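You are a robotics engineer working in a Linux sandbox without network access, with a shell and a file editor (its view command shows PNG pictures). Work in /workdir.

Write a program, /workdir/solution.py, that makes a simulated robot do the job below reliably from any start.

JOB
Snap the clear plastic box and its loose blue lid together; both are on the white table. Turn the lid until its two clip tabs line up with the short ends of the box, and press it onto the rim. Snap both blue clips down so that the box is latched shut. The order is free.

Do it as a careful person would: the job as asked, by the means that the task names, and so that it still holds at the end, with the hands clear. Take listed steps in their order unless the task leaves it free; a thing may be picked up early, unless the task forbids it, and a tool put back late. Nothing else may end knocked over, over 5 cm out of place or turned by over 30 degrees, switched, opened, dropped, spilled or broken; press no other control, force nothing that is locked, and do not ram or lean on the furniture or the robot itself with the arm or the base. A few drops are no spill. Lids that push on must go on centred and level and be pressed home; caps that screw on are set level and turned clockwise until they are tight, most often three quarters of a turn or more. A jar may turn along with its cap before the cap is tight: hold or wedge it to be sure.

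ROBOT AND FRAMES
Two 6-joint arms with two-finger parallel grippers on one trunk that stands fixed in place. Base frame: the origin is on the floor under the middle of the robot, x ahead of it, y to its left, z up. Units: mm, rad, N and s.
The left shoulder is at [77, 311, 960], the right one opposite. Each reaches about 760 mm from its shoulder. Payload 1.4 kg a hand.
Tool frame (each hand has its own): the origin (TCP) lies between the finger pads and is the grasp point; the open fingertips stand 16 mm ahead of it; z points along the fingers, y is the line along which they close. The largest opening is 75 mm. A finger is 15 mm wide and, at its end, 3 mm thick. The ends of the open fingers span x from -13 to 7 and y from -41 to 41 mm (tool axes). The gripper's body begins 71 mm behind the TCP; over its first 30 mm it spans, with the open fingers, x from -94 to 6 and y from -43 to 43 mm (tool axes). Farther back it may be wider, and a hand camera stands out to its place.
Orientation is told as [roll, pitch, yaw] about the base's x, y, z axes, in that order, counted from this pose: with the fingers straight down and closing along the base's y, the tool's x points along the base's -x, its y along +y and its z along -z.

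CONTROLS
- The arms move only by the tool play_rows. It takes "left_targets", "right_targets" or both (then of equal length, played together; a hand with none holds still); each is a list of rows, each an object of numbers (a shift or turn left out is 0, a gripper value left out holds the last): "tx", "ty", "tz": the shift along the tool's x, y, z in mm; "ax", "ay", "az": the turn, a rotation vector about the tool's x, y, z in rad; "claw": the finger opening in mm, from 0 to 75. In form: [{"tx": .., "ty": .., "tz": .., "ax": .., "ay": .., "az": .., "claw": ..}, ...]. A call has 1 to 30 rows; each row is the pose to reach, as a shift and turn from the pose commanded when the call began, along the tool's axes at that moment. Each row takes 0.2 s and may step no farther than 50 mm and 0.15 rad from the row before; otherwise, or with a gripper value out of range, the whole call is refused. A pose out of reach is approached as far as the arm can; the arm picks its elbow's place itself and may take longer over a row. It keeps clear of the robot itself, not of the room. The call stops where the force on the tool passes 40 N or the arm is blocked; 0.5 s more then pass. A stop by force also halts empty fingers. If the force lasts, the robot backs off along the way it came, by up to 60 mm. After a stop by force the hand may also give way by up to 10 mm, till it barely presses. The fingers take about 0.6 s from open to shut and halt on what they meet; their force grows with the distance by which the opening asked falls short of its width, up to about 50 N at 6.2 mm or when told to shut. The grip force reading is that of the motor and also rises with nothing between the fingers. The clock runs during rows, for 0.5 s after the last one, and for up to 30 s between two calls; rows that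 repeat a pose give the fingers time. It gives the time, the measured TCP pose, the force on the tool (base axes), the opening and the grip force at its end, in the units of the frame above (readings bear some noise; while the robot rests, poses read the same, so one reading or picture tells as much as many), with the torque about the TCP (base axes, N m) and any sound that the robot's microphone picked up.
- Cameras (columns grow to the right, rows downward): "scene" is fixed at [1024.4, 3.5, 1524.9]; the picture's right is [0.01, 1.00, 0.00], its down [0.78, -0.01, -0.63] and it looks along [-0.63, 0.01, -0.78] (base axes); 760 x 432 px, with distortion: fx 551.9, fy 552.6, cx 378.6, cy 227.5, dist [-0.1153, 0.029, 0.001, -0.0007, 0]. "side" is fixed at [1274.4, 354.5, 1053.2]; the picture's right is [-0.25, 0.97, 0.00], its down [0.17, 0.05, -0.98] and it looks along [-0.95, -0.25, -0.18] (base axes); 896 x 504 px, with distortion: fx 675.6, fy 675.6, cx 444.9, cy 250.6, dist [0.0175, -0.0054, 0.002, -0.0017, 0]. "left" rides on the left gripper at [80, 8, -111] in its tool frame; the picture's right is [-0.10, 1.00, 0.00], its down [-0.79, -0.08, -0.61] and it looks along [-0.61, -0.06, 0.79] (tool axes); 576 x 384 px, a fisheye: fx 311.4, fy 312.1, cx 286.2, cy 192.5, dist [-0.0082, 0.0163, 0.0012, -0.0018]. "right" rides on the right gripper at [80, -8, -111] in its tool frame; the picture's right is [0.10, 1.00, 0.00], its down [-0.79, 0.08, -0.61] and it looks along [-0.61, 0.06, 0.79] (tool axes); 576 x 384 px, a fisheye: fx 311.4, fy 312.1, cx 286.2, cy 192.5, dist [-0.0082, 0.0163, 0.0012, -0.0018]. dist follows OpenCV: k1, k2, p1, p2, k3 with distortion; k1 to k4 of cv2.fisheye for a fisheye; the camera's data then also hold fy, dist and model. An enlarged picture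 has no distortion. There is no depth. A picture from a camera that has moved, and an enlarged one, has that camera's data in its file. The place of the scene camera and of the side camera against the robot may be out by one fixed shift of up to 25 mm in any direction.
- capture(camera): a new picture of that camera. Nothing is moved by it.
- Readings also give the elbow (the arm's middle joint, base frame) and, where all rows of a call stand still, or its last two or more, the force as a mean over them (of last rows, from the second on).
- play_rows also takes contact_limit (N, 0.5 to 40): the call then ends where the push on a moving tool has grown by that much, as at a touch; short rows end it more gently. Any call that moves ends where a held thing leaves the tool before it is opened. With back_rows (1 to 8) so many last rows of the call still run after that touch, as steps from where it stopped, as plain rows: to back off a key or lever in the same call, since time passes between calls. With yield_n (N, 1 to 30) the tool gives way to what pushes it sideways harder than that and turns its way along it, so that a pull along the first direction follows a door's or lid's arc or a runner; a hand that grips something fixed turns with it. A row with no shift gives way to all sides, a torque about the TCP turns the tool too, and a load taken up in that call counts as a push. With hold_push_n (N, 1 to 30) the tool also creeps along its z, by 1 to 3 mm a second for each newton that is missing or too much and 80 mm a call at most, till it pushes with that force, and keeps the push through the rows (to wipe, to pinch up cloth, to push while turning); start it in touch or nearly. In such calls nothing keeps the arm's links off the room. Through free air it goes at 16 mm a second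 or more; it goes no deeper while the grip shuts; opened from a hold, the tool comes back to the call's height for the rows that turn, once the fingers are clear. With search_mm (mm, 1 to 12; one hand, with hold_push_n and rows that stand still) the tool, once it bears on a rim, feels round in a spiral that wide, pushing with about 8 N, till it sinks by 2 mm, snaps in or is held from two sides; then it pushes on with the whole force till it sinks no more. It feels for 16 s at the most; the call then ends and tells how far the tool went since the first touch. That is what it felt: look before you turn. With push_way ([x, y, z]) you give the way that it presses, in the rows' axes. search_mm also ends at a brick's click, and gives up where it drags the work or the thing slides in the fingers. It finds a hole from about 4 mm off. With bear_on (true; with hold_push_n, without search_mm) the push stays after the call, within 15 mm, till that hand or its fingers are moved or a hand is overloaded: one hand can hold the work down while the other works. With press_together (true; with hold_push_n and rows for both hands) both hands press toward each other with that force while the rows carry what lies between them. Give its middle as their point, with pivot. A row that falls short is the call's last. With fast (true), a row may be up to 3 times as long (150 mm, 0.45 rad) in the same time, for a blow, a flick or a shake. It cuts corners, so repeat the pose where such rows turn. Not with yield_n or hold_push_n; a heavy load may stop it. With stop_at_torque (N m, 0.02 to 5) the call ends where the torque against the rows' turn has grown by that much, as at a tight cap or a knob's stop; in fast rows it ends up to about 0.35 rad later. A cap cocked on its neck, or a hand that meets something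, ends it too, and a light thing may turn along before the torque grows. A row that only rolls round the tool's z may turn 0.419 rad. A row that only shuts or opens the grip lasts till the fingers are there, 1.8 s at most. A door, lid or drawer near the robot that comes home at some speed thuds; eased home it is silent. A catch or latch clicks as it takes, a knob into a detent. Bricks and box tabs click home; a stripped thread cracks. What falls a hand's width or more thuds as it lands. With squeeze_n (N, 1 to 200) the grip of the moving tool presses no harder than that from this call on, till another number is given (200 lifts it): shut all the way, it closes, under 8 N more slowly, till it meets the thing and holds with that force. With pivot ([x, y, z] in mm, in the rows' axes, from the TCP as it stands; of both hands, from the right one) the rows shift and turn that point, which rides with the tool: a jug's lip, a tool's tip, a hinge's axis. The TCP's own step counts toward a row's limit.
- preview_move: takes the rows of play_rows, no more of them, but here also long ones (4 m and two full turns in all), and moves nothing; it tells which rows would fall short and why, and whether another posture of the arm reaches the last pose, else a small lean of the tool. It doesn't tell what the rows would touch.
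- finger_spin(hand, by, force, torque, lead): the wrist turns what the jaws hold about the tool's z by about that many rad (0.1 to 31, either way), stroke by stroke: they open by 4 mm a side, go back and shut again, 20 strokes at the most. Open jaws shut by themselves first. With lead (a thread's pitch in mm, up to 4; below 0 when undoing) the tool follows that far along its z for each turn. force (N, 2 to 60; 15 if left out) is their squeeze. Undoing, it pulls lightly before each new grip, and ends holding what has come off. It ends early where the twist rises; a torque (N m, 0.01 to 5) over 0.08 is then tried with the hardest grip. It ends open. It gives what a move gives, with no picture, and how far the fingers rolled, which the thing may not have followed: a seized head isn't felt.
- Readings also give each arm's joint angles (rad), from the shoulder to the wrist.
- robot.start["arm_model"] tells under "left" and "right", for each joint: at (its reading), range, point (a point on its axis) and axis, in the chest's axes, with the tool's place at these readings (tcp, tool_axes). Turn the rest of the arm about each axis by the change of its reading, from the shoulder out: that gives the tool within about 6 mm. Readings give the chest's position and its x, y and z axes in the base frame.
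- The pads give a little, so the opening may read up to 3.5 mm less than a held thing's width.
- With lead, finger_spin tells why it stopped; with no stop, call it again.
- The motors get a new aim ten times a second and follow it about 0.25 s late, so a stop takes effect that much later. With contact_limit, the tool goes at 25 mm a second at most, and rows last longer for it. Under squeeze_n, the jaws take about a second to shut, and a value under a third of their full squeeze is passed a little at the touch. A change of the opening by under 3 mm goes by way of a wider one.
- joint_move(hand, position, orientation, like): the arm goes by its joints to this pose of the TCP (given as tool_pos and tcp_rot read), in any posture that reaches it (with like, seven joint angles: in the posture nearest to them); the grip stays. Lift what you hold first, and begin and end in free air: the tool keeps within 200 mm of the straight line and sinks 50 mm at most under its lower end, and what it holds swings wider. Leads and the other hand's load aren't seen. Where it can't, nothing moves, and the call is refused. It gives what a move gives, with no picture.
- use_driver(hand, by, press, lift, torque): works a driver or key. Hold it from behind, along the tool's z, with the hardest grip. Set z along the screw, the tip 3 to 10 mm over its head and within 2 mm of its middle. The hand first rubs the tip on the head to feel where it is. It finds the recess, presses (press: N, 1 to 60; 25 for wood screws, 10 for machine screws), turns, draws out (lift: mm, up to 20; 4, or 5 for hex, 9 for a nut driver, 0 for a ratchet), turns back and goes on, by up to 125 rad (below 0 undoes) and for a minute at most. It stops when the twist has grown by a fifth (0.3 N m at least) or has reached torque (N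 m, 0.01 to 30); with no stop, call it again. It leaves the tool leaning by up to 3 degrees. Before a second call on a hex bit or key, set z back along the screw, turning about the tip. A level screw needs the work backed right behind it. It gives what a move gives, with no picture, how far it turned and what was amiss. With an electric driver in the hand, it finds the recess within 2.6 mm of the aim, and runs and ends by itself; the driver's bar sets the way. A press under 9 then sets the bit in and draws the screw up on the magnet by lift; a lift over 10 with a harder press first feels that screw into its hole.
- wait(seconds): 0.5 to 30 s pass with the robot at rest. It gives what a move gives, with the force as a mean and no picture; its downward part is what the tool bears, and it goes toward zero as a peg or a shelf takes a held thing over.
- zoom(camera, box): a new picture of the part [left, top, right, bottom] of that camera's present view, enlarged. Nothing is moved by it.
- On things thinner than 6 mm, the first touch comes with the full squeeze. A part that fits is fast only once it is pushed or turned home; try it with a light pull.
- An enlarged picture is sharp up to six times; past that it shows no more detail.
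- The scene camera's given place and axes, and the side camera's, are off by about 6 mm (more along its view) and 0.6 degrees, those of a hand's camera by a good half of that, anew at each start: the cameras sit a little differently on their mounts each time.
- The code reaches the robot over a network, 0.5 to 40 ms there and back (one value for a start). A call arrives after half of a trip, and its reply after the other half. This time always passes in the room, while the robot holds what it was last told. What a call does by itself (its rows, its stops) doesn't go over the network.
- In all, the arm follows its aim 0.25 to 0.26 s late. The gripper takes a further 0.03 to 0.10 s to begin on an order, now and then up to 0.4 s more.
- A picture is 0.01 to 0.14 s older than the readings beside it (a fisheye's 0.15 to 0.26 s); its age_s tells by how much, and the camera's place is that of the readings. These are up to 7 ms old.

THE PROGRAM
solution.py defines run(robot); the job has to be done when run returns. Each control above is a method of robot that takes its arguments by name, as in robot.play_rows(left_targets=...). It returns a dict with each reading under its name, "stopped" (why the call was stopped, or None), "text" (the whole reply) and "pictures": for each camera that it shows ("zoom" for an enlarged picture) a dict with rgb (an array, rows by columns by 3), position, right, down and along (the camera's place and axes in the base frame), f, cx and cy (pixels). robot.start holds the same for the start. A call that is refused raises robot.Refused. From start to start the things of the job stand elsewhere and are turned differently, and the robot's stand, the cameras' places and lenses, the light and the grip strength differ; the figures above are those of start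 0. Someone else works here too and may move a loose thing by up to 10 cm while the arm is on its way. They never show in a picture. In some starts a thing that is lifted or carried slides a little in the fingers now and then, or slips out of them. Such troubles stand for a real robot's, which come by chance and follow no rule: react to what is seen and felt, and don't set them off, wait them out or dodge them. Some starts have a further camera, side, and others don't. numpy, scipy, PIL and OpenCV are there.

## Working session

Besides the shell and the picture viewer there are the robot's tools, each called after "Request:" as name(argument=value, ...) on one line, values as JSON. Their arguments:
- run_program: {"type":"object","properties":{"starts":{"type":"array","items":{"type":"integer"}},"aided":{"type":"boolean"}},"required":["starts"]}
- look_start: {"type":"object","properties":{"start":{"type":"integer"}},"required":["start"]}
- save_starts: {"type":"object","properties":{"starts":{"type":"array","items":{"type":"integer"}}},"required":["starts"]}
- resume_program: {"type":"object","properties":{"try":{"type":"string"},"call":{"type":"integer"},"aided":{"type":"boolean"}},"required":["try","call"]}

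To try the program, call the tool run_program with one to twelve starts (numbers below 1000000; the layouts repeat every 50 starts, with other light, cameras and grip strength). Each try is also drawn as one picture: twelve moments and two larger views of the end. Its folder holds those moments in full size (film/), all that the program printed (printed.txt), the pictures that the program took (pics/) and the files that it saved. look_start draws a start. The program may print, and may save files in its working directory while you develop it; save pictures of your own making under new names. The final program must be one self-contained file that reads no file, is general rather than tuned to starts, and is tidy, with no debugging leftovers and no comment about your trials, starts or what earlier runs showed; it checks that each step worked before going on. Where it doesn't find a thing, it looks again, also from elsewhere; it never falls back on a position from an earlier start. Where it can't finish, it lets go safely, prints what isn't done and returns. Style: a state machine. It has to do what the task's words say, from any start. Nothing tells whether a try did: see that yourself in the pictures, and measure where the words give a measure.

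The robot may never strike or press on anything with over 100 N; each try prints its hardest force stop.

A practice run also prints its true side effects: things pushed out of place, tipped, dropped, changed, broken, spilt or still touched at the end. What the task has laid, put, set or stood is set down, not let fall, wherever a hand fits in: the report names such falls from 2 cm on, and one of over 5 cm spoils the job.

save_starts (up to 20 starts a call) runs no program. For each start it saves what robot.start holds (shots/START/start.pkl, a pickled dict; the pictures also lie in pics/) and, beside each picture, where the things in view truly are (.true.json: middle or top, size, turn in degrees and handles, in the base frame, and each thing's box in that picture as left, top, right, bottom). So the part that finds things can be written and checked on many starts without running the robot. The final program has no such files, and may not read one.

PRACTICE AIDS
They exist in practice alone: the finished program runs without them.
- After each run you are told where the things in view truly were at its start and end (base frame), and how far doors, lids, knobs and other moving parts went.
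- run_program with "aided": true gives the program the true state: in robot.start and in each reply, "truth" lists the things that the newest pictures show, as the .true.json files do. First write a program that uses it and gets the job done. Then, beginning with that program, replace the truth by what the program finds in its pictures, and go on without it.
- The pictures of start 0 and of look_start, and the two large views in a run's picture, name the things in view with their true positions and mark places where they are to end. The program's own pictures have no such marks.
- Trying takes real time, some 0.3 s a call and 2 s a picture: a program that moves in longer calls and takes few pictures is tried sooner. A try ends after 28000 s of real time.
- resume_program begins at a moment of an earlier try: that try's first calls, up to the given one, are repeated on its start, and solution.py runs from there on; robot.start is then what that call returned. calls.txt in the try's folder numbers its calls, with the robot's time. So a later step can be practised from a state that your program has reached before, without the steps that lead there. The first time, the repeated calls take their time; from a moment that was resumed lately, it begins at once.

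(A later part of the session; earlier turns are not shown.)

```bash
cd /workdir && cat src/f_job.py
```

```text
# ---------------------------------------------------------------- the job

class Job:
    """The state machine. Each state is a method that does one step and gives the next state."""

    LIMITS = {"survey": 50, "search": 8, "shift": 16, "pick_lid": 12, "set_lid": 14,
              "press_lid": 5, "snap_clips": 5, "recover": 16}

    def __init__(self, robot):
        self.robot = robot
        self.hands = Hands(robot)
        self.arms = self.hands.arms
        self.world = World(self.arms)
        self.eyes = Eyes(robot, self.hands, self.world)
        self.visits = collections.Counter()
        self.move = None
        self.misses = 0
        self.pressed = False

    def run(self):
        state = self.begin
        while state:
            name = state.__name__
            self.visits[name] += 1
            if self.visits[name] > self.LIMITS.get(name, 1):
                state = self.give_up
                continue
            try:
                state = state()
            except (Blocked, self.robot.Refused) as trouble:
                print(f"{name} was cut short: {trouble}")
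                state = None if name == "give_up" else self.recover

    @property
    def lid(self):
        return self.world.pose("lid")

    @property
    def box(self):
        return self.world.pose("box")

    # ---- states

    def begin(self):
        self.eyes.look()
        for arm in self.arms:
            self.hands.swing(arm, watching(arm, WORK_PLACE.p))
        return self.survey

    def survey(self):
        """Looks at both things and chooses the next step."""
        if len(self.eyes.look()) < 2:
            return self.search
        if not is_seated(self.lid):
            self.pressed = False
            self.move = plan_next(self.arms, self.lid, self.box)
            if self.move and self.move.goal.p[2] > TABLE_Z + 1:
                return self.pick_lid
        elif self.clips_are_shut():
            return self.finish
        elif reaches_clips(self.arms, self.lid) and plan_press(self.arms, self.lid):
            return self.snap_clips if self.pressed else self.press_lid
        else:
            self.move = plan_shift(self.arms, "lid", self.lid, stages(self.lid, level(WORK_PLACE, SEAT_HEIGHT)), None)
        return self.shift if self.move else self.search

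    def search(self):
        """Takes the hands to other lookouts, which also clears the fixed cameras' view."""
        targets = ((500, 100), (500, -50)), ((550, 280), (550, -180)), ((650, 150), (650, -100)), ((400, 100), (400, -50))
        for arm, (x, y) in zip(self.arms, targets[self.visits["search"] % len(targets)]):
            self.hands.follow({arm: [watching(arm, np.array([x, y, TABLE_Z]), ahead=350.0)]})
        if self.visits["search"] > 1:
            self.eyes.shapes["lid"] = ANY_LID
        return self.survey

    def shift(self):
        """Moves the lid out of the way, or the box to where both hands reach its ends."""
        if self.take_hold():
            self.carry_toward(self.move.goal)
            self.put_down(self.move.name, self.move.goal.p[2] - TABLE_Z)
        return self.survey

    def pick_lid(self):
        """Picks the lid up and turns it, over the box, until its clips face the box's short ends."""
        if not self.take_hold():
            return self.survey
        self.carry_toward(level(nearest_turn(self.box, self.move.goal), SEAT_HEIGHT))
        return self.set_lid

    def set_lid(self):
        """Hooks the lid's long edge over the box's and draws it tight, which lines the two up, and lowers the rest."""
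        arm, before = self.world.holders["lid"], self.box

        def tool(offset, depth, tilt):
            return self.holding_at("lid", hooking(nearest_turn(self.box, self.lid), offset, depth, tilt))

        if effort(arm, [tool(10, -12, HOOK_TILT), tool(-11, 11.5, 0)]) == np.inf:
            return self.recover
        self.hands.glide({arm: tool(10, -12, HOOK_TILT)}, step=14)
        if len(self.eyes.look()) < 2:
            return self.recover
        if not is_near(self.box, before, (12, 12, 8)):
            return self.set_lid
        self.hands.sounds.clear()
        for offset, depth in ((10, -4), (10, 7), (2, 7), (-6, 7)):
            self.hands.glide({arm: tool(offset, depth, HOOK_TILT)}, step=3)
            self.hands.settle(arm, tool(offset, depth, HOOK_TILT), 3, (1.5 if offset > 0 else 3, 1.5))
        for offset, depth, tilt in ((-8, 8, 10), (-10, 9, 4), (-11, 11.5, 0)):
            self.hands.glide({arm: tool(offset, depth, tilt)}, step=3)
        self.world.loosen("lid", SHIFTED / 2)
        self.world.place("box", level(self.lid), ON_TABLE / [10, 10, 1, 1, 1, 20])
        if "lid" in self.eyes.look() and is_seated(self.lid, slack=1.8) and is_near(self.box, self.lid, (8, 8, 5)):
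            self.release("lid", self.lid, SHIFTED)
            return self.survey
        self.hands.glide({arm: arm.true_pose().moved(UP * 25)}, step=6)
        return self.set_lid

    def press_lid(self):
        """Presses on the lid's middle with the shut fingers until it is home."""
        arm, tool = plan_press(self.arms, self.lid)
        middle = self.lid.p
        if self.hover({arm: tool.moved(UP * HOVER)}, 0.0, "lid"):
            tool = tool.moved(self.lid.p - middle)
            self.hands.glide({arm: tool.moved(UP * 12)}, step=8)
            self.hands.settle(arm, tool.moved(UP * 12), 3, (1.5, 4))
            self.hands.glide({arm: tool}, step=4)
            for force in (7.0, 14.0, 20.0):
                self.hands.glide({arm: tool}, forces={arm: -force * UP})
                if "snap" in self.hands.sounds and force > 10:
                    break
            self.pressed = True
            self.hands.glide({arm: tool})
            self.withdraw(arm)
            self.world.loosen("lid", NUDGED)
        return self.survey

    def snap_clips(self):
        """Folds both clips down at once, so that each hand's push holds the box against the other's."""
        def tips(out, up):
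            return at_clips(self.arms, self.lid, out, up)

        if self.hover(tips(97, 55), 0.0, "lid"):
            for arm, tool in tips(96, 45).items():
                self.hands.settle(arm, tool)
            self.eyes.shapes["lid"] = ANY_LID
            self.hands.glide(tips(96, 10), step=5)
            self.hands.glide(tips(93, 4), step=3)
            inward = {arm: 8 * unit((self.lid.p - tool.p) * [1, 1, 0]) for arm, tool in tips(88, 3).items()}
            self.hands.glide(tips(87, 3), step=1.5, forces=inward)
            self.hands.glide(tips(92, 4), step=2)
            self.hands.glide(tips(110, 10), step=6)
            self.world.loosen("lid", NUDGED)
            for arm in self.arms:
                self.withdraw(arm)
        return self.survey

    def recover(self):
        """Puts down what is held and takes the hands back to their lookouts."""
        self.let_go()
        return self.survey

    def finish(self):
        print("Done: the lid is on the box and both clips are shut.")

    def give_up(self):
        on = "lid" in self.world.anchors and is_seated(self.lid)
        print("Not done:", "the clips aren't both shut." if on else "the lid isn't on the box, and the clips aren't shut.")
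        self.let_go()

    # ---- steps that the states share

    def clips_are_shut(self):
        """Goes by the pictures, and by the clicks for a clip that none of them shows."""
        heard = self.hands.sounds.count("click") >= 2
        return all(heard if shut is None else shut for shut in self.eyes.shut_clips())

    def hover(self, tools, opening, name):
        """Takes the hands to the tool poses and looks again; withdraws them unless the things have stayed put."""
        before = self.lid, self.box
        for arm, tool in tools.items():
            above = tool.moved(UP * max(20, TABLE_Z + 140 - tool.p[2]))
            self.hands.follow({arm: [arm.reachable(above)]}, opening, 70)
            self.hands.glide({arm: tool}, opening)
        if name in self.eyes.look() and all(is_near(now, then, (20, 20, 8)) for now, then in zip((self.lid, self.box), before)):
            return True
        for arm in tools:
            self.withdraw(arm)
        return False

    def withdraw(self, arm, way=UP):
        """Lifts the empty hand clear and takes it back to its lookout."""
        lookout, tool = watching(arm, WORK_PLACE.p), arm.true_pose(arm.aim)
        if np.linalg.norm(arm.true_pose(lookout).p - tool.p) > 60:
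            self.hands.follow({arm: arm.line(tool.moved(way * 25), 3)})
            self.hands.follow({arm: [arm.reachable(tool.moved(UP * max(50, TABLE_Z + 150 - tool.p[2])))]})
        self.hands.follow({arm: [lookout]}, 75.0, 70)

    def take_hold(self):
        """Pinches the thing of the planned move and lifts it a little; gives whether it is held."""
        name, arm, start, _, grip, tipping = self.move
        out, closed = (start @ tipping).R[:, 2], is_seated(self.lid)
        if not self.hover({arm: (start @ tipping @ grip).moved(HOVER * out)}, OPENING[name], name):
            return False
        pose = when_pinched(name, nearest_turn(self.world.pose(name), start), grip)
        tool = pose @ tipping @ grip
        self.hands.glide({arm: tool.moved(30 * out)}, step=8)
        self.hands.settle(arm, tool.moved(30 * out), 3, (1.5, 4))
        self.hands.glide({arm: tool}, step=5)
        if name == "lid" and (closed or is_on_table(pose)):
            self.hands.glide({arm: tool.moved(-UP)}, forces={arm: -2.5 * UP})
        elif name == "lid":
            self.hands.settle(arm, tool.moved(-min(2 * self.misses, 6) * out), 4, (2.0, 1.0))
        self.hands.grip(arm, 0.0, squeeze_n=SQUEEZE[name])
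        self.world.place(name, pose @ tipping, SHIFTED + tipping.tilt / 3 * np.array([0, 0, 0, 1, 1, 0]), holder=arm)
        self.misses = 0 if WIDTHS[name][0] < arm.opening < WIDTHS[name][1] else self.misses + 1
        if self.misses:
            self.release(name, pose, ON_TABLE if is_on_table(pose) else 3 * SHIFTED, out)
            return False
        if not closed:
            self.hands.glide({arm: arm.true_pose().moved(UP * LIFT[name])}, step=6)
        if name not in self.eyes.look():
            raise Blocked(f"the {name} isn't seen in the hand")
        return True

    def holding_at(self, name, pose):
        """The tool's pose at which the held thing has that pose."""
        return pose @ self.world.pose(name).inv() @ self.world.holders[name].true_pose()

    def way_to(self, name, goal):
        """The tool's poses that take the held thing to just over the goal."""
        pose = self.world.pose(name)
        other = None if is_seated(pose, slack=2.0) else self.world.pose(OTHER[name])
        return [self.holding_at(name, step) for step in route(name, pose, goal, other)[2:-1]]

    def carry_toward(self, goal, name=None):
        name = name or self.move.name
        arm = self.world.holders[name]
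        for tool in self.way_to(name, goal):
            self.hands.glide({arm: tool}, step=14)
            if arm.opening < WIDTHS[name][0]:
                raise Blocked(f"the {name} slipped out of the fingers")

    def put_down(self, name, height):
        """Lowers the held thing to that height over the table and lets go of it."""
        arm, place = self.world.holders[name], level(self.world.pose(name), height)
        self.hands.glide({arm: self.holding_at(name, place.moved(-UP))}, step=6, forces={arm: -1.5 * UP})
        self.release(name, place, 3 * SHIFTED if height > 1 else ON_TABLE / [5, 5, 1, 1, 1, 8])

    def put_away(self, name):
        """Puts the held thing down on the nearest free place; a lid stays on the box if it fits or there is none."""
        pose, other = self.world.pose(name), self.world.pose(OTHER[name])
        over_box = name == "lid" and gap_between(name, pose, other) < 0
        if over_box and is_seated(pose, slack=2.0):
            return self.put_down(name, SEAT_HEIGHT)
        for place in free_places(name, pose, other):
            way = self.way_to(name, place)
            if way and effort(self.world.holders[name], way + [self.holding_at(name, place)]) < np.inf:
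                self.carry_toward(place, name)
                return self.put_down(name, 0.0)
        return self.put_down(name, RIM_HEIGHT if over_box else 0.0)

    def release(self, name, pose, sigma, way=UP):
        arm = self.world.holders[name]
        self.hands.relax(arm)
        self.hands.grip(arm, OPENING[name] - 6)
        self.world.place(name, pose, sigma)
        self.withdraw(arm, way)

    def let_go(self):
        for name, arm in list(self.world.holders.items()):
            if arm:
                self.hands.pause()
                if arm.opening > WIDTHS[name][0]:
                    self.put_away(name)
                else:
                    self.world.place(name, level(self.world.pose(name)), ON_TABLE)
        for arm in self.arms:
            self.withdraw(arm)
            self.hands.swing(arm, arm.aim)


def run(robot):
    Job(robot).run()
```

```bash
cd /workdir && cat src/a_geometry.py src/c_arms.py
```

```text
import collections
import itertools
import re

import cv2
import numpy as np
from scipy.ndimage import gaussian_filter1d, maximum_filter1d
from scipy.spatial.transform import Rotation

TABLE_Z = 750.0
UP = np.array([0.0, 0.0, 1.0])
DEG = np.pi / 180


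# ---------------------------------------------------------------- geometry

def rot(vector):
    return cv2.Rodrigues(np.array(vector, float))[0]


def rotvec(matrix):
    return Rotation.from_matrix(matrix).as_rotvec()


def unit(vector):
    return vector / np.linalg.norm(vector)


class Pose:
    """A rigid frame: its axes (the columns of R) and its origin p."""

    def __init__(self, R=None, p=(0, 0, 0)):
        self.R = np.eye(3) if R is None else np.array(R, float)
        self.p = np.array(p, float)

    @staticmethod
    def flat(x, y, yaw, z=TABLE_Z):
        return Pose(rot(UP * yaw), (x, y, z))

    def __matmul__(self, other):
        if isinstance(other, Pose):
            return Pose(self.R @ other.R, self.R @ other.p + self.p)
        return np.asarray(other, float) @ self.R.T + self.p

    def inv(self):
        return Pose(self.R.T, -self.R.T @ self.p)

    def moved(self, shift=(0, 0, 0), turn=(0, 0, 0)):
        """Shifted, and turned about its own origin, along the outer axes."""
        return Pose(rot(turn) @ self.R, self.p + shift)

    def step_to(self, other):
        """The shift and the turn, as six numbers, with which moved() gives other."""
        return np.r_[other.p - self.p, rotvec(other.R @ self.R.T)]

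    def half_turned(self):
        return Pose(self.R * [-1, -1, 1], self.p)

    @property
    def yaw(self):
        return np.arctan2(self.R[1, 0], self.R[0, 0])

    @property
    def tilt(self):
        return np.arccos(np.clip(self.R[2, 2], -1, 1))


# ---------------------------------------------------------------- arms

FINGERS_DOWN = np.diag([-1.0, 1.0, -1.0])
FRICTION_LAG = np.array([0.003, 0.012, 0.009, 0.005, 0.006, 0.006])
# A nearly straight elbow or wrist makes the joints' friction read as a large force.
JOINT_MARGINS = np.array([[0.05, 0.05, 0.65, 0.05, 0.3, 0.05], [-0.05, -0.05, -0.2, -0.05, -0.3, -0.05]])
STIFFNESS = np.array([80e3, 80e3, 80e3, 10e3, 10e3, 10e3])
JOINT_LEVERS = np.array([700, 700, 550, 300, 300, 300])
ARM_LENGTH = 570.0
ROWS_PER_CALL = 30
FINGERTIP = 15.0


def tool_pose(point, yaw, lean=0.0, roll=0.0):
    """The tool with its fingertips on the point: at a yaw, rolled about its x, leant about its y."""
    R = rot(UP * yaw) @ FINGERS_DOWN @ rot([roll, 0, 0]) @ rot([0, lean, 0])
    return Pose(R, np.asarray(point, float) - FINGERTIP * R[:, 2])


class Arm:
    """One arm: its kinematics, its readings and the estimated errors of these."""

    def __init__(self, name, start):
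        self.name = name
        model = start["arm_model"][name]
        chest = Pose(np.array(start["chest axes"]).T, start["chest position"])
        self.used = [i for i, axis in enumerate(model["axis"]) if any(axis)]
        self.at = np.array(model["at"])[self.used]
        self.limits = np.array(model["range"])[self.used].T + JOINT_MARGINS
        self.points = chest @ np.array(model["point"])[self.used]
        self.axes = np.array(model["axis"])[self.used] @ chest.R.T
        self.axes /= np.linalg.norm(self.axes, axis=1, keepdims=True)
        tool = chest @ Pose(np.array(model["tool_axes"]).T, model["tcp"])
        self.tool = Pose(Rotation.from_matrix(tool.R).as_matrix(), tool.p)
        self.ahead = self.at * [0, 1, 1, 1, 1, 0]
        self.hand_length = np.linalg.norm(self.tool.p - self.points[3])
        self.errors = np.zeros(15)
        self.read(start)
        self.aim = self.command = self.q

    def read(self, reply):
        turn = Rotation.from_euler("xyz", reply[self.name + "_tcp_rot"]).as_matrix()
        self.reading = Pose(turn @ FINGERS_DOWN, reply[self.name + "_tool_pos"])
        seed = np.array(reply[self.name + "_joint angles"])[self.used]
        self.q = self.inverse(self.reading, seed, limited=False)[0]
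        self.opening = reply[self.name + "_gripper_width"]
        self.force = np.array(reply[self.name + "_force"])

    def chain(self, q):
        R, p, axes, points = np.eye(3), np.zeros(3), [], []
        for axis, point, angle in zip(self.axes, self.points, q - self.at):
            axes.append(R @ axis)
            points.append(R @ point + p)
            R = R @ rot(axis * angle)
            p = points[-1] - R @ point
        return Pose(R, p) @ self.tool, np.array(axes), np.array(points)

    def forward(self, q):
        return self.chain(q)[0]

    def inverse(self, goal, q, limited=True, offset=0.0):
        """Joint readings that bring the tool nearest to the goal, and the miss in mm."""
        weights = np.array([1, 1, 1, 200, 200, 200])
        low, high = self.limits if limited else (-np.inf, np.inf)
        best, miss, damping = q, np.inf, 16.0
        for _ in range(30):
            pose, axes, points = self.chain(q + offset)
            trial = pose.step_to(goal) * weights
            gain = miss - np.linalg.norm(trial)
            if gain > 0:
                best, error, miss, damping = q, trial, np.linalg.norm(trial), max(damping / 4, 4)
                jacobian = np.vstack([np.cross(axes, pose.p - points).T, 200 * axes.T])
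                wish = jacobian.T @ error
                jacobian *= ~((q <= low) & (wish < 0) | (q >= high) & (wish > 0))
            else:
                damping *= 16
            if miss < 0.03 or abs(gain) < 0.002 * miss < np.inf:
                break
            step = jacobian.T @ np.linalg.solve(jacobian @ jacobian.T + damping * np.eye(6), error)
            q = np.clip(best + step * min(1, 0.5 / max(np.abs(step).max(), 1e-9)), low, high)
        return best, miss

    def shift(self, errors):
        """The error of the tool's place that doesn't depend on the posture."""
        return errors[6:9] + self.forward(self.ahead).p - self.forward(self.ahead + errors[:6]).p

    def true_pose(self, q=None, errors=None):
        q = self.q if q is None else q
        errors = self.errors if errors is None else errors
        return self.forward(q + errors[:6]).moved(self.shift(errors))

    def solve(self, goal, seed=None):
        """Joint readings at which the tool truly has the goal's pose, and the miss in mm."""
        seed = self.q if seed is None else seed
        return self.inverse(goal.moved(-self.shift(self.errors)), seed, offset=self.errors[:6])

    def slack(self, q):
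        """How far the joints are from their limits."""
        return min((q - self.limits[0]).min(), (self.limits[1] - q).min())

    def is_too_far(self, pose):
        """A quick test that rules out poses whose wrist lies well beyond the arm's length."""
        wrist = pose.p - self.hand_length * pose.R[:, 2]
        return np.linalg.norm(wrist - self.points[0] - 40 * UP) > ARM_LENGTH

    def reachable(self, pose):
        """The pose, drawn toward the shoulder until the arm can take it."""
        inward = (self.points[0] - pose.p) * [1, 1, 0]
        for share in np.linspace(0, 0.4, 14):
            q, miss = self.solve(pose.moved(share * inward))
            if miss < 1:
                break
        return q

    def line(self, goal, count, start=None):
        """Joint readings along a straight line of the tool, from the start or from its last aim."""
        path = [self.aim if start is None else start]
        origin = self.true_pose(path[0])
        step = origin.step_to(goal)
        for share in np.arange(1, count + 1) / count:
            path.append(self.solve(origin.moved(share * step[:3], share * step[3:]), path[-1])[0])
        return path[1:]

    def deflection(self, q, force):
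        """By how much the soft joints must be led for the fingertips to push with that force."""
        pose, axes, points = self.chain(q)
        return np.cross(axes, pose @ (UP * FINGERTIP) - points) @ force / STIFFNESS

    def correction(self, q):
        """The command that takes the joints from where they have stuck to q."""
        error, lag = q - self.q, self.command - self.q
        onward = np.where(lag * error > 0, self.command + error, q + 0.7 * FRICTION_LAG * np.sign(error))
        return np.where(np.abs(error) < 0.12 * FRICTION_LAG, q + 0.5 * lag, onward)

    def rows(self, commands, opening):
        origin = self.forward(self.command).inv()
        rows = []
        for q in commands:
            step = origin @ self.forward(q)
            row = dict(zip(("tx", "ty", "tz", "ax", "ay", "az"), map(float, np.r_[step.p, rotvec(step.R)])))
            rows.append(row if opening is None else {**row, "claw": float(opening)})
        return rows


class Blocked(Exception):
    """A move was stopped or fell short."""


class Hands:
    """Moves the two arms and keeps their readings and the sounds that were heard."""

    def __init__(self, robot):
        self.robot = robot
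        self.left, self.right = self.arms = Arm("left", robot.start), Arm("right", robot.start)
        self.sounds = []

    def take(self, reply):
        for arm in self.arms:
            arm.read(reply)
        self.sounds += re.findall(r"\w+", str(reply.get("heard") or ""))
        return reply

    def pause(self):
        self.take(self.robot.wait(seconds=0.5))

    def swing(self, arm, q):
        """A move by the joints, after which the arm's commanded pose is known exactly."""
        pose = arm.forward(q)
        angles = Rotation.from_matrix(pose.R @ FINGERS_DOWN).as_euler("xyz")
        self.take(self.robot.joint_move(hand=arm.name, position=pose.p.tolist(), orientation=angles.tolist()))
        arm.aim = arm.command = q

    def play(self, commands, opening=None, step=40.0, **options):
        """Plays each arm's list of joint commands, in rows of at most that many mm."""
        arms = list(commands)
        corners = np.array([[arm.command] + list(commands[arm]) for arm in arms]).swapaxes(0, 1)
        rows = []
        for before, after in zip(corners, corners[1:]):
            count = 1 + int(max(np.abs(b - a) @ JOINT_LEVERS for a, b in zip(before, after)) / step)
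            rows += [before + (after - before) * (k + 1) / count for k in range(count)]
        for first in range(0, len(rows), ROWS_PER_CALL):
            part = np.array(rows[first:first + ROWS_PER_CALL]).swapaxes(0, 1)
            targets = {arm.name + "_targets": arm.rows(own, opening) for arm, own in zip(arms, part)}
            reply = self.take(self.robot.play_rows(**targets, **options))
            for arm, own in zip(arms, part):
                arm.command = own[-1]
            if reply["stopped"] or "out of reach" in reply["text"]:
                for arm in arms:
                    arm.aim = arm.command = arm.q
                raise Blocked(reply["stopped"] or "a pose was out of reach")

    def follow(self, paths, opening=None, step=40.0, forces=None):
        """Follows each arm's joint path, leading the joints by their friction and by a force to push with."""
        commands = {}
        for arm, path in paths.items():
            motion = np.diff([arm.aim] + list(path), axis=0)
            lead = 0.8 * FRICTION_LAG * np.tanh(motion / (0.02 * np.abs(motion).max(1, keepdims=True) + 1e-4))
            if forces:
                lead += np.outer(np.arange(1, len(path) + 1) / len(path), arm.deflection(path[-1], forces[arm]))
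            commands[arm] = np.clip(path + lead, *(arm.limits + [[-0.04], [0.04]]))
            arm.aim = path[-1]
        self.play(commands, opening, step)

    def glide(self, goals, opening=None, step=20.0, forces=None):
        """Takes each arm's tool to its goal in a straight line."""
        ways = [arm.true_pose(arm.aim).step_to(goal) for arm, goal in goals.items()]
        count = 1 + int(max(np.linalg.norm(way * [1, 1, 1, 200, 200, 200]) for way in ways) / step)
        self.follow({arm: arm.line(goal, count) for arm, goal in goals.items()}, opening, forces=forces)

    def settle(self, arm, goal, tries=4, tolerance=(1.0, 1.5)):
        """Works the tool onto the goal, against the joints' friction."""
        arm.aim = arm.solve(goal)[0]
        for _ in range(tries):
            miss = arm.true_pose().p - goal.p
            if np.linalg.norm(miss[:2]) < tolerance[0] and abs(miss[2]) < tolerance[1]:
                break
            self.play({arm: [arm.correction(arm.aim)] * 2})

    def relax(self, arm):
        """Takes the push off the tool."""
        arm.aim = arm.q
        self.play({arm: [arm.q] * 2}, step=15.0)

    def grip(self, arm, opening, **options):
        self.play({arm: [arm.command] * 2}, opening, **options)
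```

```bash
cd /workdir && cat src/b_vision.py
```

```text
# ---------------------------------------------------------------- shapes
# Both things have x along their length, z up and the origin under their middle.

def ring(half_x, half_y, radius, z):
    """The corners of a rounded rectangle, counter-clockwise."""
    angle = (np.linspace(0, 90, 6) + 90 * np.arange(4)[:, None]) * DEG
    sign = np.array([[1, 1], [-1, 1], [-1, -1], [1, -1]])
    x = sign[:, :1] * (half_x - radius) + radius * np.cos(angle)
    y = sign[:, 1:] * (half_y - radius) + radius * np.sin(angle)
    return np.c_[x.ravel(), y.ravel(), np.full(x.size, z)]


class Shape:
    """Convex parts that make up an outline, and two rings for the coarse search.

    Screens are parts of uncertain form: they hide the outline but add nothing to it."""

    def __init__(self, parts, upper, lower, blue, screens=()):
        self.parts, self.upper, self.lower, self.blue = parts + list(screens), upper, lower, blue
        self.certain = len(parts)
        self.points = np.vstack(self.parts)


HINGE_X, HINGE_Z = 80.4, 18.0
CLIP_OPEN = 98.6 * DEG
CLIP_HALF_WIDTH = 22.0
CLIP_PLATES = (((-0.9, 7.8), (-0.3, 1.5)), ((5.6, 7.8), (-21.5, 1.5)),
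               ((-0.9, 12.9), (-24.6, -21.5)), ((-0.9, 1.6), (-21.5, -15.0)))


def clip_point(end, angle, out, up, y=0.0):
    """A point of the clip at that end (+1 or -1), given from its hinge as when shut."""
    c, s = np.cos(angle), np.sin(angle)
    return np.array([end * (HINGE_X + out * c - up * s), y, HINGE_Z + out * s + up * c])


def clip_parts(end, angle):
    return [np.array([clip_point(end, angle, out, up, y) for out in outs for up in ups
                      for y in (-CLIP_HALF_WIDTH, CLIP_HALF_WIDTH)])
            for outs, ups in CLIP_PLATES]


def lid_shape(angle=None):
    """The lid with both clips at that angle, or at any."""
    upper, lower = ring(84.75, 48.7, 29.35, 14.8), ring(84.85, 48.8, 29.45, 0)
    body = np.vstack([lower, upper, ring(83.1, 47.05, 27.7, 16.5), ring(80.8, 44.7, 25.4, 16.95)])
    if angle is not None:
        return Shape([body] + clip_parts(1, angle) + clip_parts(-1, angle), upper, lower, blue=True)
    sweeps = [np.vstack([part * [1, 1.06, 1] for share in (0, 0.5, 1) for part in clip_parts(end, share * CLIP_OPEN)])
              for end in (1, -1)]
    return Shape([body], upper, lower, blue=True, screens=sweeps)


def box_shape():
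    upper, lower = ring(81.35, 45.25, 25.95, 59.15), ring(70.35, 34.4, 21.2, 0)
    flange = np.vstack([ring(81.35, 45.25, 25.95, 54.95), upper, ring(78.5, 42.4, 23.1, 61.25)])
    walls = np.vstack([ring(77.1, 41.3, 23.2, 54.95), ring(72.5, 36.45, 21.85, 3.25), lower])
    return Shape([flange, walls], upper, lower, blue=False)


OPEN_LID, SHUT_LID, ANY_LID, BOX = lid_shape(CLIP_OPEN), lid_shape(0.0), lid_shape(), box_shape()


# ---------------------------------------------------------------- pictures

def sample(image, pixels):
    pixels = pixels.astype(np.float32)
    return cv2.remap(image, pixels[..., 0], pixels[..., 1], cv2.INTER_LINEAR,
                     borderMode=cv2.BORDER_REPLICATE)


class View:
    """A picture with its camera. Colours are scaled so that the table is white."""

    def __init__(self, camera, picture):
        self.camera, self.data = camera, picture
        self.f = picture["f"]
        self.height, self.width = picture["rgb"].shape[:2]
        axes = np.array([picture["right"], picture["down"], picture["along"]], float).T
        self.pose = self.given = Pose(Rotation.from_matrix(axes).as_matrix(), picture["position"])
        rgb = picture["rgb"].astype(np.float32) + 4
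        some = rgb[::4, ::4].reshape(-1, 3)
        light = some[some[:, 0] >= np.percentile(some[:, 0], 75)]
        self.rgb = rgb / np.median(light, axis=0)

    def project(self, points):
        local = (points - self.pose.p) @ self.pose.R
        x, y, z = local[..., 0], local[..., 1], local[..., 2]
        model, k = self.data.get("model"), self.data.get("dist")
        if model == "fisheye":
            r = np.hypot(x, y) + 1e-9
            t = np.arctan2(r, z)
            t2 = np.minimum(t * t, 2.5)
            scale = t * (1 + t2 * (k[0] + t2 * (k[1] + t2 * (k[2] + t2 * k[3])))) / r
            x, y = x * scale, y * scale
        else:
            x, y = x / np.maximum(z, 1), y / np.maximum(z, 1)
            if model is not None:
                r2 = np.minimum(x * x + y * y, 2)
                scale = 1 + r2 * (k[0] + r2 * (k[1] + r2 * k[4]))
                x, y = (x * scale + 2 * k[2] * x * y + k[3] * (r2 + 2 * x * x),
                        y * scale + 2 * k[3] * x * y + k[2] * (r2 + 2 * y * y))
        return np.stack([self.data["cx"] + self.f * x,
                         self.data["cy"] + self.data.get("fy", self.f) * y], -1)

    def shows(self, pixels, margin=3):
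        return ((pixels > margin) & (pixels < np.array([self.width, self.height]) - 1 - margin)).all(-1)

    def px_per_mm(self, point):
        return self.f / np.linalg.norm(point - self.pose.p)


FAINT_BLUE = 0.19


def blueness(rgb):
    return np.log(rgb[..., 2] / rgb[..., 0])


def silhouette(view, pose, parts):
    mask = np.zeros((view.height, view.width), np.uint8)
    for part in parts:
        pixels = np.clip(view.project(pose @ part), -5000, 5000)
        cv2.fillConvexPoly(mask, cv2.convexHull(np.round(pixels).astype(np.int32)), 1)
    return mask


# ---------------------------------------------------------------- outline fit

def outline(shape, pose, view):
    """Points of the shape that lie on its outline, with their outward normals in the picture."""
    pixels = view.project(pose @ shape.points)
    rays = (pose @ shape.points - view.pose.p) @ rot_towards(pose.p - view.pose.p)
    flat = 1000 * rays[:, :2] / np.maximum(rays[:, 2:], 1)
    spacing = max(3.0, 1.5 * view.px_per_mm(pose.p))
    hulls, first = [], 0
    for part in shape.parts:
        own = flat[first:first + len(part)].astype(np.float32)
        hulls.append(first + cv2.convexHull(own, returnPoints=False)[:, 0])
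        first += len(part)
    a, b = np.concatenate(hulls), np.concatenate([np.roll(h, -1) for h in hulls])
    owner = np.repeat(np.arange(len(hulls)), [len(h) for h in hulls])
    count = np.minimum(np.linalg.norm(pixels[a] - pixels[b], axis=1) / spacing + 0.5, 200).astype(int)
    share = np.concatenate([(np.arange(n) + 0.5) / max(n, 1) for n in count])[:, None]
    a, b, owner = (np.repeat(v, count) for v in (a, b, owner))
    along = shape.points[b] - shape.points[a]
    points = shape.points[a] + share * along
    rays = (pose @ points - view.pose.p) @ rot_towards(pose.p - view.pose.p)
    clearance = 700 / np.linalg.norm(pose.p - view.pose.p)
    beside = 1000 * rays[:, :2] / np.maximum(rays[:, 2:], 1) + clearance * outward(flat[b] - flat[a])
    at = view.project(pose @ points)
    keep = view.shows(at) & (owner < shape.certain)
    for index, hull in enumerate(hulls):
        sides = outward(flat[np.roll(hull, -1)] - flat[hull])
        covered = (beside @ sides.T - (flat[hull] * sides).sum(1)).max(1) < 0
        keep &= ~covered | (owner == index)
    normals = outward(view.project(pose @ (points + 0.01 * along)) - at)
    return points[keep], normals[keep]


def rot_towards(direction):
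    z = direction / np.linalg.norm(direction)
    x = np.cross([0.6, 0.0, 0.8], z)
    x /= np.linalg.norm(x)
    return np.c_[x, np.cross(z, x), z]


def outward(along):
    return along[:, ::-1] * [1, -1] / (np.linalg.norm(along, axis=1, keepdims=True) + 1e-12)


def edge_offsets(view, blue, pixels, normals, reach, px_per_mm):
    """How far along each normal the thing's edge lies (px), and where one was found."""
    beyond = 0 if blue else int(16 * px_per_mm)
    offsets = np.arange(-int(2 * reach) - 7, int(2 * reach) + 8 + beyond) / 2
    line = pixels[:, None] + offsets[None, :, None] * normals[:, None]
    sideways = (normals[:, ::-1] * [-1, 1])[:, None]
    profile = np.mean([sample(view.rgb, line + s * sideways) for s in (-2, -1, 0, 1, 2)], axis=0)
    inner, outer = np.roll(profile, 5, axis=1), np.roll(profile, -5, axis=1)
    rise = 2 * gaussian_filter1d(profile[..., 0], 1.6, axis=1, order=1)
    if blue:
        plausible = (blueness(inner) > 0.33) & (blueness(inner) - blueness(outer) > 0.25)
        strength = np.minimum(rise / 0.05, 1) * (plausible & (outer[..., 0] > 0.3))
    else:
        strength = np.clip(rise / profile[..., 0] / 0.02, 0, 1)
        strength *= (inner[..., 0] > 0.62 * outer[..., 0]) & (outer[..., 0] > 0.4)
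        strength *= np.maximum(blueness(inner), blueness(outer)) < FAINT_BLUE
        ahead = maximum_filter1d(strength, beyond + 1, axis=1, origin=-((beyond + 1) // 2))
        strength = strength * (1 - 0.5 * np.roll(ahead, -6, axis=1))
    peak = (rise >= np.roll(rise, 1, axis=1)) & (rise > np.roll(rise, -1, axis=1))
    score = strength * peak * np.exp(-0.5 * (offsets / reach) ** 2) * (np.abs(offsets) <= reach)
    best, rows = np.clip(score.argmax(1), 1, len(offsets) - 2), np.arange(len(pixels))
    before, top, after = rise[rows, best - 1], rise[rows, best], rise[rows, best + 1]
    fine = np.clip(0.25 * (before - after) / np.minimum(before - 2 * top + after, -1e-9), -0.5, 0.5)
    return offsets[best] + fine, score[rows, best] > 0.15


def hidden(view, blue, pixels, normals):
    """Which outline points lie behind a hand or overlap the other thing."""
    beside = sample(view.rgb, pixels[:, None] + np.array([-3.0, 3.0])[:, None] * normals[:, None])
    dark, tint = beside[..., 0] < 0.4, blueness(beside)
    if not blue:
        return (dark | (tint > FAINT_BLUE)).any(1)
    veiled = (tint[:, 0] > FAINT_BLUE) & (tint[:, 0] < 0.55) & (tint[:, 1] > 0.04)
    return (dark & (tint < 0.3)).any(1) | veiled


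class Sighting:
    """A fitted pose with its covariance (shift, turn).

    The support is the share of the whole outline that lies on an edge in the picture,
    the purity that of the part which is in sight."""

    def __init__(self, pose, covariance=None, support=0.0, purity=0.0):
        self.pose, self.covariance, self.support, self.purity = pose, covariance, support, purity
        self.is_fair = support > 0.22 and purity > 0.75
        self.is_plain = support > 0.36 and purity > 0.84


WEAK_PRIOR = np.diag(1 / np.array([50, 50, 50, 0.3, 0.3, 0.3]) ** 2)


def fit(shape, view, guess, spread, reach_mm=(7, 5, 4, 3, 2, 1.5, 1, 1)):
    """Pulls the shape's outline onto the picture's edges, from a guess with that covariance."""
    pose, prior = guess, np.linalg.inv(spread)
    nudges = np.diag([0.1] * 3 + [0.001] * 3)
    for reach in reach_mm:
        points, normals = outline(shape, pose, view)
        if len(points) < 20:
            return Sighting(guess)
        scale = view.px_per_mm(pose.p)
        reach = max(2.0, reach * scale)
        pixels = view.project(pose @ points)
        offsets, found = edge_offsets(view, shape.blue, pixels, normals, reach, scale)
        slope = np.array([((view.project(pose.moved(n[:3], n[3:]) @ points) - pixels) * normals).sum(1)
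                          / n.sum() for n in nudges]).T
        step, pull = np.zeros(6), prior @ pose.step_to(guess)
        for width in reach * np.array([1, 0.7, 0.5, 0.35, 0.25, 0.25]):
            weight = found / (1 + ((offsets - slope @ step) / width) ** 2) ** 2 / (2 * width) ** 2
            information = slope.T @ (weight[:, None] * slope)
            step = np.linalg.solve(information + prior, slope.T @ (weight * offsets) + pull)
        pose = pose.moved(step[:3], step[3:])
    misses = offsets - slope @ step
    agrees = found & (np.abs(misses) < max(0.8, 0.4 * scale))
    in_sight = agrees | ~hidden(view, shape.blue, pixels, normals)
    covariance = np.linalg.inv(information + WEAK_PRIOR)
    step = covariance @ slope.T @ (weight * misses)
    return Sighting(pose.moved(step[:3], step[3:]), covariance,
                    agrees.sum() / outline_count(shape, pose, view), agrees.sum() / max(in_sight.sum(), 1))


def outline_count(shape, pose, view):
    """The number of outline points that the thing would have if it were wholly in the picture."""
    hull = cv2.convexHull(view.project(pose @ shape.points).astype(np.float32))
    return max(60.0, cv2.arcLength(hull, True) / max(3.0, 1.5 * view.px_per_mm(pose.p)))


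# ---------------------------------------------------------------- coarse search

CELL = 2.5
DIRECTIONS = 24


def edge_maps(view, blue, plane, steps, z):
    """For each direction, how much each cell of a plane looks like an edge facing that way."""
    grid = np.stack(np.broadcast_arrays(steps[:, None], steps[None, :], z), -1)
    pixels = view.project(plane @ grid)
    blur = max(0.5, 0.8 * view.px_per_mm(plane.p))
    rgb = sample(cv2.GaussianBlur(view.rgb, (0, 0), blur), pixels)
    if blue:
        level, full = -np.clip(blueness(rgb), 0.25, 0.6), 0.06
    else:
        level, full = np.log(rgb[..., 0]) - 0.5 * np.log(rgb[..., 2]), 0.008
    gx, gy = np.gradient(level)
    size = np.hypot(gx, gy) + 1e-9
    weight = np.minimum(size / full, 1) * view.shows(pixels)
    if not blue:
        weight *= (size < 12 * full) * (cv2.erode(rgb[..., 0], np.ones((3, 3))) > 0.35)
    angles = np.arange(DIRECTIONS) * 2 * np.pi / DIRECTIONS
    to_camera = plane.inv() @ view.pose.p - grid
    maps, facing = [], []
    for c, s in zip(np.cos(angles), np.sin(angles)):
        agreement = np.maximum((gx * c + gy * s) / size, 0) ** 6
        maps.append(cv2.dilate((weight * agreement).astype(np.float32), np.ones((3, 3))))
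        facing.append(to_camera[..., 0] * c + to_camera[..., 1] * s > (0 if blue else 0.17) * to_camera[..., 2])
    return np.array(maps), np.array(facing)


def ring_samples(points):
    """Points spread along a ring, the direction in which each faces, and the length it stands for."""
    a, b = points[:, :2], np.roll(points[:, :2], -1, axis=0)
    count = np.tile([1, 1, 1, 1, 1, 7, 1, 1, 1, 1, 1, 3], 2)
    share = np.concatenate([(np.arange(n) + 0.5) / n for n in count])[:, None]
    length = np.repeat(np.linalg.norm(b - a, axis=1) / count, count)
    a, b = np.repeat(a, count, axis=0), np.repeat(b, count, axis=0)
    normal = outward(b - a)
    return a + share * (b - a), np.arctan2(normal[:, 1], normal[:, 0]), length / length.sum()


def search(shape, view, plane, radius, yaw_range, count):
    """The poses in a plane, near its origin and its yaw, whose outlines match best."""
    pad, half = int(100 / CELL), int(radius / CELL)
    steps, size = np.arange(-half - pad, half + pad + 1) * CELL, 2 * half + 1
    yaws = np.arange(-12, 12) * 7.5 * DEG
    yaws = yaws[np.abs(yaws) <= yaw_range]
    scores = np.zeros((len(yaws), size, size), np.float32)
    for points, near_side in ((shape.upper, False), (shape.lower, True)):
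        maps, facing = edge_maps(view, shape.blue, plane, steps, points[0, 2])
        maps *= facing == near_side
        spots, faces, lengths = ring_samples(points)
        for score, yaw in zip(scores, yaws):
            cells = np.round(spots @ rot(UP * yaw)[:2, :2].T / CELL).astype(int) + pad
            bins = np.round((faces + yaw) / (2 * np.pi) * DIRECTIONS).astype(int) % DIRECTIONS
            for (i, j), k, length in zip(cells, bins, lengths):
                score += np.float32(length) * maps[k, i:i + size, j:j + size]
    best = []
    for _ in range(count):
        k, i, j = np.unravel_index(scores.argmax(), scores.shape)
        best.append((scores[k, i, j], plane @ Pose.flat(steps[pad + i], steps[pad + j], yaws[k], 0)))
        scores[max(k - 1, 0):k + 2, max(i - 2, 0):i + 3, max(j - 2, 0):j + 3] = 0
    return best


LEAST_SPREAD = np.diag(np.array([3, 3, 2, 1 * DEG, 1 * DEG, 3 * DEG]) ** 2)


def find(shape, view, expected, spread, radius=0.0):
    """The best sighting round a pose with that covariance, or, turned any way, within the radius."""
    sigma = np.sqrt(np.diag(spread))
    yaw_range = np.pi if radius else 3 * sigma[5] + 4 * DEG
    radius = max(radius, min(2 * sigma[:2].max(), 80) + 10)
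    weights = np.array([0, 0, 1 / 25, 1 / (3 * DEG), 1 / (3 * DEG), 0])
    values, vectors = np.linalg.eigh(spread * np.outer(weights, weights))
    doubt = spread @ (weights * vectors[:, -1]) / values[-1]
    most = int(min(2.2 * np.sqrt(values[-1]), 4))
    planes = [expected.moved(k * doubt[:3], k * doubt[3:]) for k in range(-most, most + 1)]
    candidates = sorted((c for plane in planes for c in search(shape, view, plane, radius, yaw_range, 4)),
                        key=lambda c: -c[0])
    sightings = [fit(shape, view, pose, spread + LEAST_SPREAD) for _, pose in candidates[:4 if radius > 25 else 1]]
    sightings.append(fit(shape, view, expected, spread + LEAST_SPREAD / 4, (3, 2, 1.5, 1, 1)))
    return max(sightings, key=lambda sighting: sighting.support * sighting.purity)


def distances_from_blue(view, point):
    """How many mm each pixel lies from anything blue, and little where a hand or the picture's edge may hide it."""
    others = (blueness(view.rgb) < 0.33).astype(np.uint8)
    distances = cv2.distanceTransform(others, cv2.DIST_L2, 3) / view.px_per_mm(point)
    most = np.where(view.rgb[..., 0] < 0.3, 4, 25)
    most[[0, -1]] = most[:, [0, -1]] = 4
    return np.minimum(distances, most).astype(np.float32)


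def cover_blue(views, middle, extent, count=4000):
    """The lid's pose, at any slant and within that extent of the middle, in which it covers blue in all the views.

    A swarm of poses is narrowed down on the best ones."""
    random = np.random.default_rng(0)
    points = np.vstack([OPEN_LID.lower[::2], OPEN_LID.upper[1::2], OPEN_LID.upper[::6] / 2]
                       + [clip_parts(end, CLIP_OPEN)[2][2:6] for end in (1, -1)])
    maps = [distances_from_blue(view, middle) for view in views]
    places = middle + random.uniform(-1, 1, (count, 3)) * extent
    turns = Rotation.from_rotvec(random.uniform(0, np.pi, (count, 1)) * UP)
    for size in np.geomspace(1.2, 0.02, 28):
        steps = size * random.normal(size=(count, 6))
        steps[::8] = 0
        places = middle + np.clip(places + 25 * steps[:, :3] - middle, -extent, extent)
        turns = Rotation.from_rotvec(0.4 * steps[:, 3:]) * turns
        axes = turns.as_matrix()
        placed = points @ axes.swapaxes(1, 2) + places[:, None]
        misses = np.mean([sample(map_, view.project(placed)).mean(1) for view, map_ in zip(views, maps)], axis=0)
        misses += 0.1 * np.maximum(TABLE_Z - placed[..., 2].min(1), 0) + 10 * (axes[:, 2, 2] < 0)
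        parents = np.repeat(np.argsort(misses)[:count // 8], 8)
        places, turns = places[parents], turns[parents]
    return Pose(turns[0].as_matrix(), places[0])
```

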